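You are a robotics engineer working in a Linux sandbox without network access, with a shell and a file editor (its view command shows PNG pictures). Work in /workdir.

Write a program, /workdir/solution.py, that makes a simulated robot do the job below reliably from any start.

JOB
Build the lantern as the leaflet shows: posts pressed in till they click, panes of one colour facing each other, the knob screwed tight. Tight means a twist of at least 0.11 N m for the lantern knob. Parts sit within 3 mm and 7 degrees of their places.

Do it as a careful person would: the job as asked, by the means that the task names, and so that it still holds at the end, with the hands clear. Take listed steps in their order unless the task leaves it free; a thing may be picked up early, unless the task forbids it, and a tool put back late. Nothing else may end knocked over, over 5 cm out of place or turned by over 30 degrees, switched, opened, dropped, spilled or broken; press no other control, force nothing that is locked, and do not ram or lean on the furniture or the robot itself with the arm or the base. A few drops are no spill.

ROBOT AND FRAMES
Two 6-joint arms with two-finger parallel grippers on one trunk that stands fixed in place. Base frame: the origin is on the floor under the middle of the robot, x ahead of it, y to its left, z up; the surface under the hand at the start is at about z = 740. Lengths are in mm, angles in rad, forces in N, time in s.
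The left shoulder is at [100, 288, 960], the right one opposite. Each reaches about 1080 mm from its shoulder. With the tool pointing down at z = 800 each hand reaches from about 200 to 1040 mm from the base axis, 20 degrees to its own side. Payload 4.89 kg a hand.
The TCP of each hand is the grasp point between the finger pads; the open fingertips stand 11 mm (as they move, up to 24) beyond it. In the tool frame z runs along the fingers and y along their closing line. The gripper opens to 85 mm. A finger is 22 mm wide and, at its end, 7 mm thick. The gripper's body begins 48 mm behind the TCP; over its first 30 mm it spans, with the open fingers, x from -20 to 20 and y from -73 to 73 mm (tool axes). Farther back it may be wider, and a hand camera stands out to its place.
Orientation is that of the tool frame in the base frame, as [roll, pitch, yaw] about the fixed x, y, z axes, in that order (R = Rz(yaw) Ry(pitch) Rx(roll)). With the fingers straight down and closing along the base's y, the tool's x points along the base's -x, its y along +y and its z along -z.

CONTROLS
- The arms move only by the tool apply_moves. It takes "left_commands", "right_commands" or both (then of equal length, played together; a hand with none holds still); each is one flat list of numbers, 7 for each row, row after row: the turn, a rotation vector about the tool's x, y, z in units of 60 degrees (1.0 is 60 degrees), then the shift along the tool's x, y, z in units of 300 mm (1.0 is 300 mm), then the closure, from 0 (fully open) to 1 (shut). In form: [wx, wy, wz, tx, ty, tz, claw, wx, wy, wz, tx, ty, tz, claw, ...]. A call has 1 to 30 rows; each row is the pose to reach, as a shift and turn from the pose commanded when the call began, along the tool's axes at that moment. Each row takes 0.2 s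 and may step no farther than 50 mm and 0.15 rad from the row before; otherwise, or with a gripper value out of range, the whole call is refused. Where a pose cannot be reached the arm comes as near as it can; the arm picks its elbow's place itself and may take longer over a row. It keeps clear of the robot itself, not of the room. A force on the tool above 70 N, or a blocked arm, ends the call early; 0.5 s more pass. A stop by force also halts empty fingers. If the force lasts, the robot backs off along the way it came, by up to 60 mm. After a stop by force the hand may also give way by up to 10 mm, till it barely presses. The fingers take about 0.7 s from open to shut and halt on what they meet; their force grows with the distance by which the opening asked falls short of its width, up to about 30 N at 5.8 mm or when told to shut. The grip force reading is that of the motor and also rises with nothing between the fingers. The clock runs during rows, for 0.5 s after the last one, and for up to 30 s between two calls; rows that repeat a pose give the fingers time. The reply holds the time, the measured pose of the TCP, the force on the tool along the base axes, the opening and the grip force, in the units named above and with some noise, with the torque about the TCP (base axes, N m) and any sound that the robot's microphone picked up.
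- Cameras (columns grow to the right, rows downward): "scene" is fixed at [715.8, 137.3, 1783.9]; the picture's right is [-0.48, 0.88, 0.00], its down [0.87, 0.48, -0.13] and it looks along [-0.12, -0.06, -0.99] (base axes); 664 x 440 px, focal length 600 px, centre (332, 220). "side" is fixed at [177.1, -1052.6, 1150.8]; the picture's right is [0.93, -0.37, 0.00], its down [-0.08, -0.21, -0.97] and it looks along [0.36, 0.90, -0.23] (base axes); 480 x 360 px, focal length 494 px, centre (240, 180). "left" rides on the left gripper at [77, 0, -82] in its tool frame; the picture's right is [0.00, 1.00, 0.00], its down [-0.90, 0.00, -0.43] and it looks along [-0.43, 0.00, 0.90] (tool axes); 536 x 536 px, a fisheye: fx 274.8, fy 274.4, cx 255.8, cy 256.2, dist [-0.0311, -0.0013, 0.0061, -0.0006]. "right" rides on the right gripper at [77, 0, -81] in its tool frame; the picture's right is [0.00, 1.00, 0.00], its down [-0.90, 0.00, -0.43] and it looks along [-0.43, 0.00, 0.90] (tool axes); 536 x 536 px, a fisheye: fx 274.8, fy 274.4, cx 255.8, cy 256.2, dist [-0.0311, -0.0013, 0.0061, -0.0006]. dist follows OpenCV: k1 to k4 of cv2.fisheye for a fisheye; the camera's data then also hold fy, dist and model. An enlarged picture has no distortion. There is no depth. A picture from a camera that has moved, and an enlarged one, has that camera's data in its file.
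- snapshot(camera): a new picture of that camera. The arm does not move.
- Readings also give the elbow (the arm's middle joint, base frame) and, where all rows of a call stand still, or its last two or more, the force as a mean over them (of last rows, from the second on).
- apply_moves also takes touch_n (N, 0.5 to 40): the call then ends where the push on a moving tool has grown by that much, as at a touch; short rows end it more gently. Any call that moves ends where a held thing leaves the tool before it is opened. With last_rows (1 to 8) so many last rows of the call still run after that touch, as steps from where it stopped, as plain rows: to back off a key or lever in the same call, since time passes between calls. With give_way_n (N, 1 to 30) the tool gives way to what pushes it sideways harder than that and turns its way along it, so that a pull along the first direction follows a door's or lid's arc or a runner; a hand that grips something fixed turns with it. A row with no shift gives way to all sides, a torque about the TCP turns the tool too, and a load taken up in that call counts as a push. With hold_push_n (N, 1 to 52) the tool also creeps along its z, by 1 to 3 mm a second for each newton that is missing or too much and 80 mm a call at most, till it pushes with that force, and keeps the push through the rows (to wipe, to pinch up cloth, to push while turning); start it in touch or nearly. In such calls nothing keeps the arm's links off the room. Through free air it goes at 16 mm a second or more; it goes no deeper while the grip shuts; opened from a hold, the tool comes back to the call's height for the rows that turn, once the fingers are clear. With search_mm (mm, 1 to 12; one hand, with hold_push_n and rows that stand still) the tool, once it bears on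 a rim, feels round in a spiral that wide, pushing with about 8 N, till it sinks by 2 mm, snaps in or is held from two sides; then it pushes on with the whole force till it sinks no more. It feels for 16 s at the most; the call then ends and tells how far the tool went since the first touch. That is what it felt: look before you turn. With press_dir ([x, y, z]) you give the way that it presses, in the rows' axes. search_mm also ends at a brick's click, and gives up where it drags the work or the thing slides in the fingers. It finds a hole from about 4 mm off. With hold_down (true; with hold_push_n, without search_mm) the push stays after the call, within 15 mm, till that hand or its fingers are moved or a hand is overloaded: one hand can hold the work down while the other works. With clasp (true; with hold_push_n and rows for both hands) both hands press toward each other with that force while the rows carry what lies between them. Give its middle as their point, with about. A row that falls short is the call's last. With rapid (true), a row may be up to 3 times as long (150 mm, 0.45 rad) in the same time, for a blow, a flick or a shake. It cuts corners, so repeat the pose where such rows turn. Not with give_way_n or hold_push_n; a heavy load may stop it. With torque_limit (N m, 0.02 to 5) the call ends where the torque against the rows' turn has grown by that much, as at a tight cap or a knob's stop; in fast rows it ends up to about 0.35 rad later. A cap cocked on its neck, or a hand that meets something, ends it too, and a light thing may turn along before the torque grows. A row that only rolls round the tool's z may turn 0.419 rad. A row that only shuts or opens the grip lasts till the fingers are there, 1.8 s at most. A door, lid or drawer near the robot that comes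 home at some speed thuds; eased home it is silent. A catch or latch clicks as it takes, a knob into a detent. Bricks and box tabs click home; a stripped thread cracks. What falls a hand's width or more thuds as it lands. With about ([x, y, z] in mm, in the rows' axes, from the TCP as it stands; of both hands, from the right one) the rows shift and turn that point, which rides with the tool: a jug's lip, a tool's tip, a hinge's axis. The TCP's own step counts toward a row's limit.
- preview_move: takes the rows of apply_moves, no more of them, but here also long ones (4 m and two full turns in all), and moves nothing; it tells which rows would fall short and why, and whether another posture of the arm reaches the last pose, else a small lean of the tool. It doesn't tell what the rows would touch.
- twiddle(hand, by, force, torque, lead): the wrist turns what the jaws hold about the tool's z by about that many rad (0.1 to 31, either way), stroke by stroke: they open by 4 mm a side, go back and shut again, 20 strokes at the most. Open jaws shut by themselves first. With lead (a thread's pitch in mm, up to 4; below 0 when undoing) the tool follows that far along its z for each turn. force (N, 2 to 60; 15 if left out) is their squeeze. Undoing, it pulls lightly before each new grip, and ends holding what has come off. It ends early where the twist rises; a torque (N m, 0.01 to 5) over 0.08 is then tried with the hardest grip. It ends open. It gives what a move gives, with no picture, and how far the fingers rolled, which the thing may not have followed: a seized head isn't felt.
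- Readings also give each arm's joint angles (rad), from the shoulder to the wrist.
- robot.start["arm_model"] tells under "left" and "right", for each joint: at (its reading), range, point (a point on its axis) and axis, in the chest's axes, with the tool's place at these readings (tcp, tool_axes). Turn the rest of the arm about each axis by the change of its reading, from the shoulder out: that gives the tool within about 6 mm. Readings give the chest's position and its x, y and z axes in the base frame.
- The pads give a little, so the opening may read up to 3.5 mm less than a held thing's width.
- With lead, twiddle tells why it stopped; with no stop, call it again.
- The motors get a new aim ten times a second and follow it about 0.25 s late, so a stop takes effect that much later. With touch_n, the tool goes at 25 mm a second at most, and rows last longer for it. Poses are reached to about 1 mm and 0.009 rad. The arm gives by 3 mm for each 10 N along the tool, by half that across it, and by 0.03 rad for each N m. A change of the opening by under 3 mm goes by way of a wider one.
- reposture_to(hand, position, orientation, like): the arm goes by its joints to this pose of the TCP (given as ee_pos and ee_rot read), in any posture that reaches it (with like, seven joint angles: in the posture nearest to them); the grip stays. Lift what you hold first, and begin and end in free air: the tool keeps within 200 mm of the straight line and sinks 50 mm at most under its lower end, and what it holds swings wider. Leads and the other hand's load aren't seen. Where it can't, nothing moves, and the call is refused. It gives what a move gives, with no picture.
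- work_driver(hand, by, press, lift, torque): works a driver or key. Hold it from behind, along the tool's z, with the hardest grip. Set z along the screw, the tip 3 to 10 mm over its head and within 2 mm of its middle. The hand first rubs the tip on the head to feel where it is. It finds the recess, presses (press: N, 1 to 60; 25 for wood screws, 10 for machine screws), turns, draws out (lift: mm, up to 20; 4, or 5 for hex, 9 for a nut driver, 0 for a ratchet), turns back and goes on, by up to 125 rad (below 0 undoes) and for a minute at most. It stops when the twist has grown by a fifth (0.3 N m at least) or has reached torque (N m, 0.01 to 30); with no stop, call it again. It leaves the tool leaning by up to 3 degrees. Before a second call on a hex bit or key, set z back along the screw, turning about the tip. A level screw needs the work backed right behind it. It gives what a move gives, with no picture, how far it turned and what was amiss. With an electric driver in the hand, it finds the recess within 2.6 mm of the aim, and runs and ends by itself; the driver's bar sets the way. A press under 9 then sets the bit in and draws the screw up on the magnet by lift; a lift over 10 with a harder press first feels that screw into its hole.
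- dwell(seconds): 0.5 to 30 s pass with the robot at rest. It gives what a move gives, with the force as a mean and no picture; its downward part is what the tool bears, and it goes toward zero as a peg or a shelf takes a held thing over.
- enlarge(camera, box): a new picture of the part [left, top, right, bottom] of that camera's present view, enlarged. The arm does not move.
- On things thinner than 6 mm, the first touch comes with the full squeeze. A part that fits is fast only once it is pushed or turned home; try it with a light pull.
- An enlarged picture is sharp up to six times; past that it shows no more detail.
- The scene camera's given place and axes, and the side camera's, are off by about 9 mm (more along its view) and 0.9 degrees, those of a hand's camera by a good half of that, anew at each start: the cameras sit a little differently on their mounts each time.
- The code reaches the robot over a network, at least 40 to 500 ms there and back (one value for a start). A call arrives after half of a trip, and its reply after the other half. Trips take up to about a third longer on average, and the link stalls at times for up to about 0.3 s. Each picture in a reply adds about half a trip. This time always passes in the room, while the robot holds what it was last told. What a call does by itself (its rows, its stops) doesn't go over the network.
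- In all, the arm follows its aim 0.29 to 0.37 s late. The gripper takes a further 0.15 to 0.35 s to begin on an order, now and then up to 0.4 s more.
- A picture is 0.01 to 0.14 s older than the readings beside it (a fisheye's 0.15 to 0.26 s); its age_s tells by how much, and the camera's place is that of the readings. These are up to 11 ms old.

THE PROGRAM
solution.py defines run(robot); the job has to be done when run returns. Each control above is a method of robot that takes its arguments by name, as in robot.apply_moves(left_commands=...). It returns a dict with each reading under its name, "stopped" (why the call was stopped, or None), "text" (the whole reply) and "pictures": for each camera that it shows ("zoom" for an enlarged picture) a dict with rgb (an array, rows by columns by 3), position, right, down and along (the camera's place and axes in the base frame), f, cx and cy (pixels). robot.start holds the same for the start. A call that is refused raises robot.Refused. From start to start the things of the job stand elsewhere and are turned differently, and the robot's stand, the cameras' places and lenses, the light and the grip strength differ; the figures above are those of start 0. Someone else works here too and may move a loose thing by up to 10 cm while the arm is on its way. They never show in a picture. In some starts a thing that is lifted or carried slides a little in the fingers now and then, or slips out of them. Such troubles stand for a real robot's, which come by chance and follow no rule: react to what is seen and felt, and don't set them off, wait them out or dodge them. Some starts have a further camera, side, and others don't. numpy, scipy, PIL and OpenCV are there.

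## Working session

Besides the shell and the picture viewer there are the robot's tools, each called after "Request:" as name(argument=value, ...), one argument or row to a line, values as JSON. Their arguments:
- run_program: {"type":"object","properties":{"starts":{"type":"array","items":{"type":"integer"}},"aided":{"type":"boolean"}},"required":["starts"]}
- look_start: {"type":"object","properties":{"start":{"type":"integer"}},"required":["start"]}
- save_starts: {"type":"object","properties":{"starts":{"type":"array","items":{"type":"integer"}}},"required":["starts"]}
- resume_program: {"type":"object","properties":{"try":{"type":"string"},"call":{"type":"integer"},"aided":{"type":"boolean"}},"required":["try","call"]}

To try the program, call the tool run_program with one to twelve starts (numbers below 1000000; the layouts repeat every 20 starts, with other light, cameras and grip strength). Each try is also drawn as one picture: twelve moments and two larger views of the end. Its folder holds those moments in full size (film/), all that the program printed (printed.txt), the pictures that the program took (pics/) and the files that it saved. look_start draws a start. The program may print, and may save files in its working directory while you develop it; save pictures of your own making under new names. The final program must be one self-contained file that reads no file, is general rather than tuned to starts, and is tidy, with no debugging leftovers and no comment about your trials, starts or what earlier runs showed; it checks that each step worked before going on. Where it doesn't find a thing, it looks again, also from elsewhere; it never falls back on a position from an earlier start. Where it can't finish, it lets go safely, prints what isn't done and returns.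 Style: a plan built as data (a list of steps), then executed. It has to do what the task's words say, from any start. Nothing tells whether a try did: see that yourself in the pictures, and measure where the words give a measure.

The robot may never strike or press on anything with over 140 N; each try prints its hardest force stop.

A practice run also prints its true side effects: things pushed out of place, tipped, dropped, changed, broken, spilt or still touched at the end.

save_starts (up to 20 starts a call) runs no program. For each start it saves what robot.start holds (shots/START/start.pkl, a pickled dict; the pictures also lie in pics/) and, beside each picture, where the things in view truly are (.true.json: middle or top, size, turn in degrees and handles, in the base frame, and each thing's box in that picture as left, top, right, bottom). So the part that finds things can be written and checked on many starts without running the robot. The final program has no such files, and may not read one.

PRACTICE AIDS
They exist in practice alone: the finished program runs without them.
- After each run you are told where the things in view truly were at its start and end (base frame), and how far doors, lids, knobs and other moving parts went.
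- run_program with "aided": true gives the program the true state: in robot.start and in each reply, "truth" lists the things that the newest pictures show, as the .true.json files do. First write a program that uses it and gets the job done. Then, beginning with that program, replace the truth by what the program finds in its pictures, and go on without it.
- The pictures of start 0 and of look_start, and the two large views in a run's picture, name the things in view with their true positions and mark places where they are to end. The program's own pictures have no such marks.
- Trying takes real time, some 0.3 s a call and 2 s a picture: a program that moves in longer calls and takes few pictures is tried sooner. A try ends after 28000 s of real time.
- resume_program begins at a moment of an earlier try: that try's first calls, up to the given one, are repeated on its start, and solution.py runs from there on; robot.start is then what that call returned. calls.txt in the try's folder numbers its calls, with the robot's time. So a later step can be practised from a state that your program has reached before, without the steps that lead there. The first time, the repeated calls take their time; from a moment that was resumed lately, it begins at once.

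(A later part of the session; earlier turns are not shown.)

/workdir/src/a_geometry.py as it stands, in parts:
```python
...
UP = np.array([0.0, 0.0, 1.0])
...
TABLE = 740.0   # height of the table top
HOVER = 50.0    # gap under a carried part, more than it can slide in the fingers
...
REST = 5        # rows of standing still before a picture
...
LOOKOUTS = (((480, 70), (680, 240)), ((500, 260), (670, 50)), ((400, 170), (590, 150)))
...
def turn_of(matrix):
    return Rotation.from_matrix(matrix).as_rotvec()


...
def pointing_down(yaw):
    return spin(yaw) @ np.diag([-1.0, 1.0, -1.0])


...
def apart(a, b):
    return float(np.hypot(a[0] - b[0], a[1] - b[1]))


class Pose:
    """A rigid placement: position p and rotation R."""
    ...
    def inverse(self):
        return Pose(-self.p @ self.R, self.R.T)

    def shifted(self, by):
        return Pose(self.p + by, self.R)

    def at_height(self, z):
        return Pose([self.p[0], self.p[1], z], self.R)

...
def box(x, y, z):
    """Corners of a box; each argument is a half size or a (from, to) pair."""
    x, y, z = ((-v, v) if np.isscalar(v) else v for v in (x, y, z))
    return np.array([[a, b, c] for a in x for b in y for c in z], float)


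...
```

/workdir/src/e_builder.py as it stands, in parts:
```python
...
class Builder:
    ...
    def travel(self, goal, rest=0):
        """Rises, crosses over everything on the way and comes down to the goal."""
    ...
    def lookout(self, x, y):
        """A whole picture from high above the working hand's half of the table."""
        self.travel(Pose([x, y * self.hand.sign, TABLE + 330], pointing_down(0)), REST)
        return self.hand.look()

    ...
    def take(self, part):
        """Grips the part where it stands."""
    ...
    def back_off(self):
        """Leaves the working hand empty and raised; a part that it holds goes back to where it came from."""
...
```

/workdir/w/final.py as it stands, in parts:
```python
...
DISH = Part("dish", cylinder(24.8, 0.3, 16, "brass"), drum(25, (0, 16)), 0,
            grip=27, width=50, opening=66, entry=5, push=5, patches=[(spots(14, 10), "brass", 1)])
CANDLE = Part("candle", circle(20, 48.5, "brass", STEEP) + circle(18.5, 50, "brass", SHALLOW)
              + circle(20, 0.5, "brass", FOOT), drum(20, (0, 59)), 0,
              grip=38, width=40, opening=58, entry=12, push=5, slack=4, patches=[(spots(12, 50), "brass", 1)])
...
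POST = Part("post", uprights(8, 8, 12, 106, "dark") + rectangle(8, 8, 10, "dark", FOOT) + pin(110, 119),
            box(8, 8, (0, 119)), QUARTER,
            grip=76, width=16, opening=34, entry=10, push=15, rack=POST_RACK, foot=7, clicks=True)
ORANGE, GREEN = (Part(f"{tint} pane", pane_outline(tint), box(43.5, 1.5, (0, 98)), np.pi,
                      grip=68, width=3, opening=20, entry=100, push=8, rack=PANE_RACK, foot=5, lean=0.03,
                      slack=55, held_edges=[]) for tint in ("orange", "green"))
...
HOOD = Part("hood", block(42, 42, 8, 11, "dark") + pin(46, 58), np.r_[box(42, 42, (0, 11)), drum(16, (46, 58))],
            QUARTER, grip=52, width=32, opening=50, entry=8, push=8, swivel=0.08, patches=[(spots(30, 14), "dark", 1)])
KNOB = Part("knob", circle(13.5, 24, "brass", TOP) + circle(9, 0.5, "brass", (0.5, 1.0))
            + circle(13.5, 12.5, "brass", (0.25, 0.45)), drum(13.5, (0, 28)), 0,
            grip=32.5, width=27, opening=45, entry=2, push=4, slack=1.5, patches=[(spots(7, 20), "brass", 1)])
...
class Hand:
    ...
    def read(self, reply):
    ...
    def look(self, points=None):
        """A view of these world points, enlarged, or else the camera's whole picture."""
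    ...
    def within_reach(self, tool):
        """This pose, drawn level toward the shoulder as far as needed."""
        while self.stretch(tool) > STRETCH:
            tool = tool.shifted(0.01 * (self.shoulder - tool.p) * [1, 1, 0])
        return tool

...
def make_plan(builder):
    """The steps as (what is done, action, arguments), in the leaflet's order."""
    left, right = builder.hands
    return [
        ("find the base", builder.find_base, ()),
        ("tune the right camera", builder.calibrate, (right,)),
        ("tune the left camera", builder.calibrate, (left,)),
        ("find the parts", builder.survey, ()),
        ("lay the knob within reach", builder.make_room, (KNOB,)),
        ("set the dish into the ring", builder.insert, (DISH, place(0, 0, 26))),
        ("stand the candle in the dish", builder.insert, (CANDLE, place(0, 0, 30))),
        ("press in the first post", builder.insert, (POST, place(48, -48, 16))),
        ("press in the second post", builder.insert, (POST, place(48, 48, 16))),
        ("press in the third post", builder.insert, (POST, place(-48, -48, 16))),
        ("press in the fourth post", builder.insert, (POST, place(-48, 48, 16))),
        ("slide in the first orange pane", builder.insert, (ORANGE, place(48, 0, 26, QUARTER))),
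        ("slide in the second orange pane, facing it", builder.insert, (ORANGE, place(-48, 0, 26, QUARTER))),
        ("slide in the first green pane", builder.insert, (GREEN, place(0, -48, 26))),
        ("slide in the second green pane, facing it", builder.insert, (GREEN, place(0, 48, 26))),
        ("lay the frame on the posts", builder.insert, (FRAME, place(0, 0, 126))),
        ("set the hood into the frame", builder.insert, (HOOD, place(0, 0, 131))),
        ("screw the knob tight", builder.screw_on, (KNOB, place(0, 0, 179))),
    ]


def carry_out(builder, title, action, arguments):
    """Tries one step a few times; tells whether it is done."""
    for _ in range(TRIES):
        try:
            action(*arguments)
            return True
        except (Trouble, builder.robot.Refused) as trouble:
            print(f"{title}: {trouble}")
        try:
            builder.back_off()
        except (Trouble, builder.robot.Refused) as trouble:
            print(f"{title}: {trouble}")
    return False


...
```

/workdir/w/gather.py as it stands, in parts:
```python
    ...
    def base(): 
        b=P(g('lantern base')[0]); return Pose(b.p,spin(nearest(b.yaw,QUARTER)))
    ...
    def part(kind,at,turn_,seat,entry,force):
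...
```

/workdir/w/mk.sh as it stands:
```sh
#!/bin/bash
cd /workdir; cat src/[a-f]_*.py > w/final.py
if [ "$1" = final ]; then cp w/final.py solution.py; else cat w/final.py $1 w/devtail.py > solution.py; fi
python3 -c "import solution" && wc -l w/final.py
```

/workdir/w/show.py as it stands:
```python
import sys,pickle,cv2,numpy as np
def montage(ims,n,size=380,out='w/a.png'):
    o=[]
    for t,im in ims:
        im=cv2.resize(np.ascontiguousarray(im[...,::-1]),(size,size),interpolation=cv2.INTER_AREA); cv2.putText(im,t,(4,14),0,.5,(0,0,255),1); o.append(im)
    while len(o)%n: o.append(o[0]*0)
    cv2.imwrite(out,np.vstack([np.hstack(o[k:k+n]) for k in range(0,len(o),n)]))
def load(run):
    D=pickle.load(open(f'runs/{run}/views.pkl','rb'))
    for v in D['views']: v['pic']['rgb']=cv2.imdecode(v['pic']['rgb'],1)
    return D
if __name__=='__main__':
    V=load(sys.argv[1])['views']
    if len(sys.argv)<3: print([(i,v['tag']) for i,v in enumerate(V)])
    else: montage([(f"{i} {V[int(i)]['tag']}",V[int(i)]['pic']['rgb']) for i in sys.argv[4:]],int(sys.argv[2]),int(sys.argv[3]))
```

View /workdir/runs/020_start64/film.png

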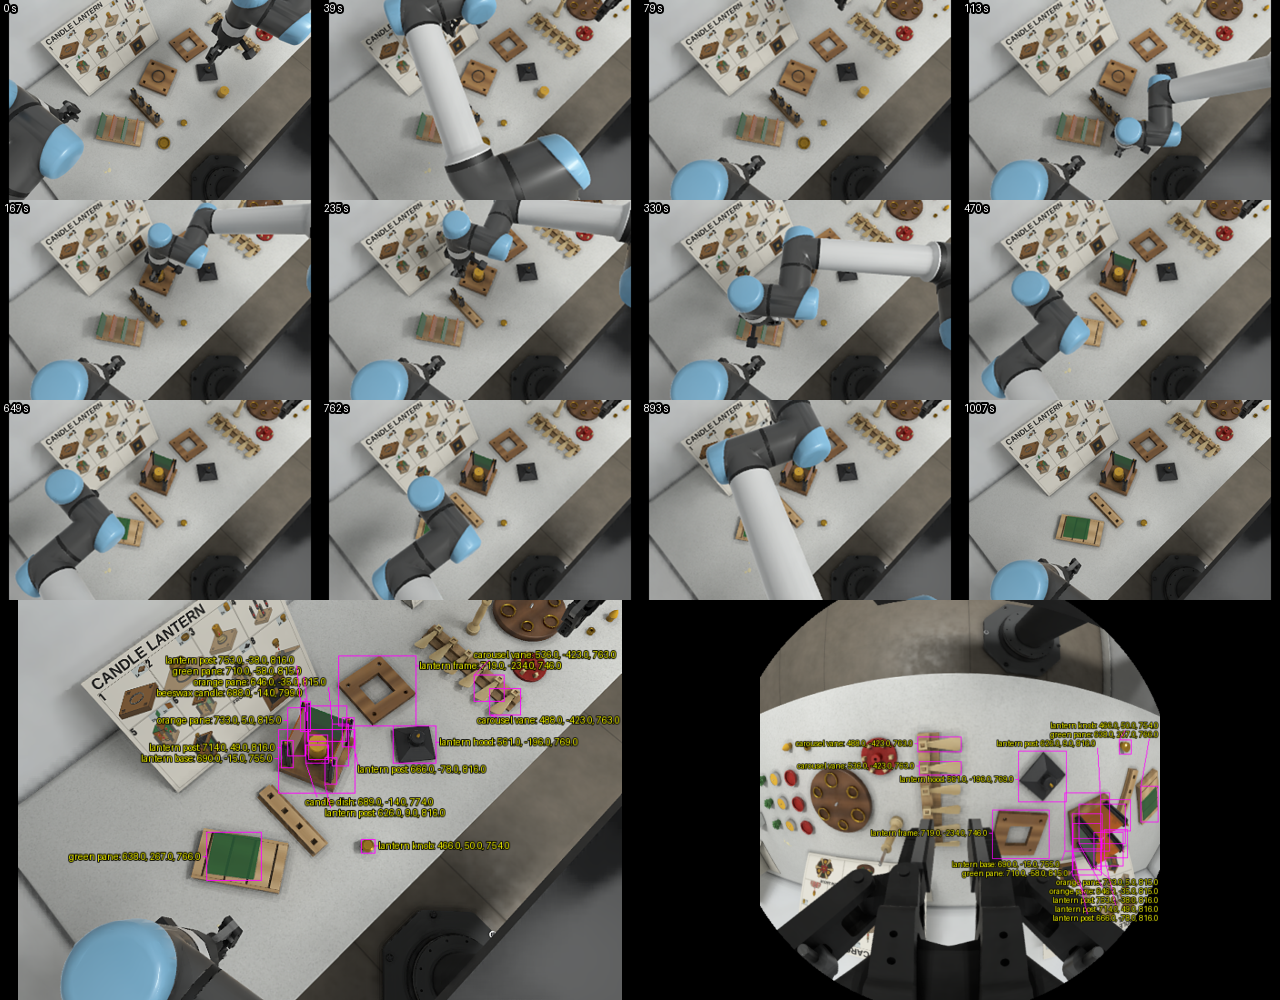

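```bash
cd /workdir; cp src/e_builder.py /tmp/e_builder_020.py; mkdir -p keep/020; cp src/* keep/020/; cp w/final.py keep/final_020.py; python3 - <<'EOF'
import json,pickle,numpy as np,glob
t=json.load(open(sorted(glob.glob('shots/0/pics/*scene.true.json'))[0]))
T=t if isinstance(t,list) else t.get('things',t)
for u in T:
    if any(k in u['name'] for k in('pane','post','knob','candle')): print({k:v for k,v in u.items() if k!='box'})
s=pickle.load(open('shots/0/start.pkl','rb'))
print(json.dumps(s['arm_model']['left']))
EOF
sed -n 180,188p runs/015_start42/calls.txt; grep -n "left the tool" runs/*/log.txt | cut -c1-200; cat w/bench.py
```

```text
{'name': 'candle dish', 'centre': [485.0, 212.0, 748.0], 'size': [50.0, 50.0, 16.0], 'yaw': -102.0, 'tilt': 0, 'foot_top_z': [740.0, 756.0]}
{'name': 'beeswax candle', 'centre': [478.0, 70.0, 769.0], 'size': [40.0, 40.0, 59.0], 'yaw': -143.0, 'tilt': 0, 'foot_top_z': [740.0, 799.0]}
{'name': 'orange pane', 'centre': [602.0, 303.0, 794.0], 'size': [87.0, 3.0, 98.0], 'yaw': -77.0, 'tilt': 0, 'foot_top_z': [745.0, 843.0]}
{'name': 'orange pane', 'centre': [691.0, 324.0, 794.0], 'size': [87.0, 3.0, 98.0], 'yaw': -77.0, 'tilt': 0, 'foot_top_z': [745.0, 843.0]}
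{'name': 'green pane', 'centre': [646.0, 314.0, 794.0], 'size': [87.0, 3.0, 98.0], 'yaw': -77.0, 'tilt': 0, 'foot_top_z': [745.0, 843.0]}
{'name': 'green pane', 'centre': [736.0, 335.0, 794.0], 'size': [87.0, 3.0, 98.0], 'yaw': -77.0, 'tilt': 0, 'foot_top_z': [745.0, 843.0]}
{'name': 'lantern post', 'centre': [612.0, 152.0, 806.0], 'size': [16.0, 16.0, 119.0], 'yaw': -82.0, 'tilt': 0, 'foot_top_z': [747.0, 866.0]}
{'name': 'lantern post', 'centre': [658.0, 158.0, 806.0], 'size': [16.0, 16.0, 119.0], 'yaw': -82.0, 'tilt': 0, 'foot_top_z': [747.0, 866.0]}
{'name': 'lantern post', 'centre': [703.0, 165.0, 806.0], 'size': [16.0, 16.0, 119.0], 'yaw': -82.0, 'tilt': 0, 'foot_top_z': [747.0, 866.0]}
{'name': 'lantern post', 'centre': [749.0, 171.0, 806.0], 'size': [16.0, 16.0, 119.0], 'yaw': -82.0, 'tilt': 0, 'foot_top_z': [747.0, 866.0]}
{'name': 'lantern knob', 'centre': [731.0, -291.0, 754.0], 'size': [27.0, 27.0, 28.0], 'yaw': 136.0, 'tilt': 0, 'foot_top_z': [740.0, 768.0]}
{'name': 'pane holder', 'centre': [669.0, 319.0, 752.0], 'size': [180.0, 104.0, 25.0], 'yaw': 13.0, 'tilt': 0, 'foot_top_z': [740.0, 765.0]}
{'name': 'post holder', 'centre': [680.0, 162.0, 748.0], 'size': [180.0, 44.0, 17.0], 'yaw': 8.0, 'tilt': 0, 'foot_top_z': [740.0, 757.0]}
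{"at": [-0.29426, 0.23457, 0.0, 1.66522, 1.89979, 1.5708, -0.29426], "range": [[-2.96706, 2.96706], [-1.65806, 1.95477], [0.0, 0.0], [0.03491, 2.86234], [-1.15192, 4.76475], [-2.96706, 2.96706], [-3.05433, 3.05433]], "point": [[60.0, 420.0, 0.0], [100.0, 287.9, 0.0], [100.0, 287.9, 0.0], [156.5, 441.9, 413.4], [511.6, 549.5, 286.7], [548.4, 428.0, 286.7], [644.1, 457.0, 186.7]], "axis": [[0.0, 0.0, -1.0], [-0.29, 0.957, 0.0], [0.0, 0.0, 0.0], [-0.29, 0.957, 0.0], [0.29, -0.957, 0.0], [0.957, 0.29, 0.0001], [-0.0001, 0.0001, 1.0]], "slides": [false, false, false, false, false, false, false], "tcp": [644.1, 457.0, 44.7], "tool_axes": [[-1.0, 0.0, -0.0001], [0.0, 1.0, -0.0001], [0.0001, -0.0001, -1.0]]}
180 346.2 s apply_moves
181 346.5 s enlarge
182 347.1 s enlarge
183 348.8 s apply_moves
184 351.7 s apply_moves
185 352.8 s apply_moves
186 355.8 s apply_moves
187 356.2 s enlarge
188 356.7 s enlarge
runs/015_start42/log.txt:73:      #184 351.7 apply_moves [800.9, 148.5, 980.2] F [0.3, 0.5, 0.3] w 0.0 ['stopped in row 11 (left hand): the held thing left the tool; the commanded pose is now the meas
runs/020_start64/log.txt:103:      #244 485.9 apply_moves [678.0, 272.3, 992.0] F [0.1, -0.3, -1.0] w 0.0 ['stopped in row 13 (left hand): the held thing left the tool; the commanded pose is now the m
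runs/020_start71/log.txt:114:      #269 458.9 apply_moves [657.6, -76.7, 950.5] F [-0.2, 0.2, -0.4] w 0.1 ['stopped in row 15 (right hand): the held thing left the tool; the commanded pose is now the 
runs/020_start71/log.txt:127:      #306 518.0 apply_moves [478.8, 126.2, 981.6] F [-0.1, 1.1, 0.4] w 0.2 ['heard: thud', 'stopped in row 13 (left hand): the held thing left the tool; the commanded pos
import sys,pickle,glob,time
sys.path.insert(0,'w')
exec(open('w/final.py').read())
from show import load,montage
def mkview(v):
    view=View(v['pic'],Pose(*v['camera']),v['white']); tool=Pose(*v['tool'])
    return view.without([tool(s) for s in gripper_solids(v['width'])[0]])
def truth(V):
    T=[]
    for v in V:
        T+=[t for t in v['truth'] if not any(u['name']==t['name'] and apart(u['centre'],t['centre'])<5 for u in T)]
    return T
def draw(view,edges,pose,img=None,col=(255,0,255)):
    img=view.lens['rgb'].copy() if img is None else img
    pts,spots,_,st=match(view,edges,view.camera.inverse()*pose,1.0)
    for u in view.project(pose(pts)): cv2.circle(img,tuple((u*16).astype(int)),12,col,-1,cv2.LINE_AA,4)
    return img
```

View /workdir/start0/pics/000_side.png

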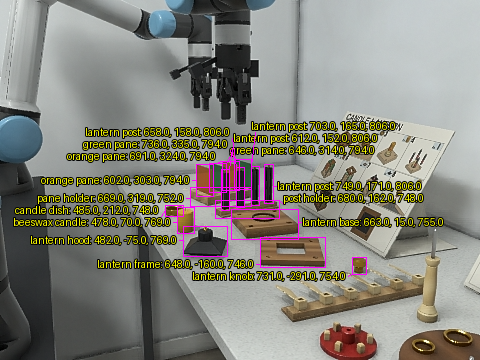

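```bash
cd /workdir; cat > w/m_drop.py <<'EOF'


import json
def drop_test(B, part, rng):
    B.take(part)
    hand = B.hand
    src = hand.source
    start = hand.aim
    level = TABLE + (103 if part in (DISH, CANDLE, POST) else 135) + part.grip + HOVER
    way = (B.base.p - start.p) * [1, 1, 0]; way /= np.linalg.norm(way)
    poses = [start.shifted(UP * 25 * k / 3) for k in (1, 2, 3)]
    n = int((level - poses[-1].p[2]) / 25) + 1
    z0 = poses[-1].p[2]
    poses += [start.at_height(z0 + (level - z0) * k / n) for k in range(1, n + 1)]
    poses += [poses[-1].shifted(way * 28 * k) for k in range(1, 5)]
    k = int(rng.integers(4, len(poses) - 3))
    back, rows = hand.aim.inverse(), []
    poses = poses[:k + 5]
    for i, pose in enumerate(poses):
        step = back * pose
        rows += [*turn_of(step.R) / (np.pi / 3), *step.p / 300, 1 if i < k else 1 - (part.width + 8) / 85]
    hand.read(B.robot.apply_moves(**{f"{hand.side}_commands": [float(v) for v in rows]}))
    hand.aim = poses[-1] if not hand.stopped else hand.tool
    hand.load = None
    B.sightings[part].pop(0)
    hand.opening = 85
    T = []
    for spot in LOOKOUTS[0]:
        B.lookout(*spot)
    T = [t for t in B.robot.snapshot(camera='scene')['truth']] + [t for t in B.robot.snapshot(camera=hand.side)['truth']]
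    T = [t for t in T if t['name'].endswith(part.name) and not (part.rack and t['tilt'] < 3 and abs(t['foot_top_z'][0] - TABLE - part.foot) < 1 and apart(t['centre'], src.p) > 10)
         and not any(np.linalg.norm(np.subtract(t['centre'], c)) < 6 for c in DROPPED)]
    t = min(T, key=lambda t: apart(t['centre'], src.p)) if T else None
    print('DROP', part.name, k, len(poses), src.p.round(), t and (np.round(np.subtract(t['centre'], src.p)[:2]), t['centre'][2] - 740, 'tilt', t['tilt'], 'yaw', t['yaw'], t['foot_top_z']))
    if t:
        DROPPED.append(t['centre'])
        c = np.array(t['centre'], float)
        for dx, dy in ((0, 0), (60, 70), (60, -70)):
            B.travel(hand.within_reach(Pose([c[0] + dx, c[1] + dy, TABLE + 200], pointing_down(0))), REST)
            hand.look(c + box(75, 75, 20))
DROPPED = []

def make_plan(builder):
    left, right = builder.hands
    rng = np.random.default_rng(int(abs(builder.hands[0].start[0] * 1000 + builder.hands[0].white[0] * 77)))
    return [("find the base", builder.find_base, ()), ("cal", builder.calibrate, (right,)), ("cal", builder.calibrate, (left,)),
            ("find the parts", builder.survey, ())] + [
        ("drop " + p.name, drop_test, (builder, p, rng)) for p in (KNOB, DISH, CANDLE, HOOD, POST, POST, ORANGE, GREEN, ORANGE, GREEN)]

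def carry_out(builder, title, action, arguments):
    try:
        action(*arguments)
    except (Trouble, builder.robot.Refused) as trouble:
        print(f"{title}: {trouble}")
        try: builder.back_off()
        except Exception as e: print(e)
    return True
EOF
w/mk.sh w/m_drop.py
```

```text
1154 w/final.py
```

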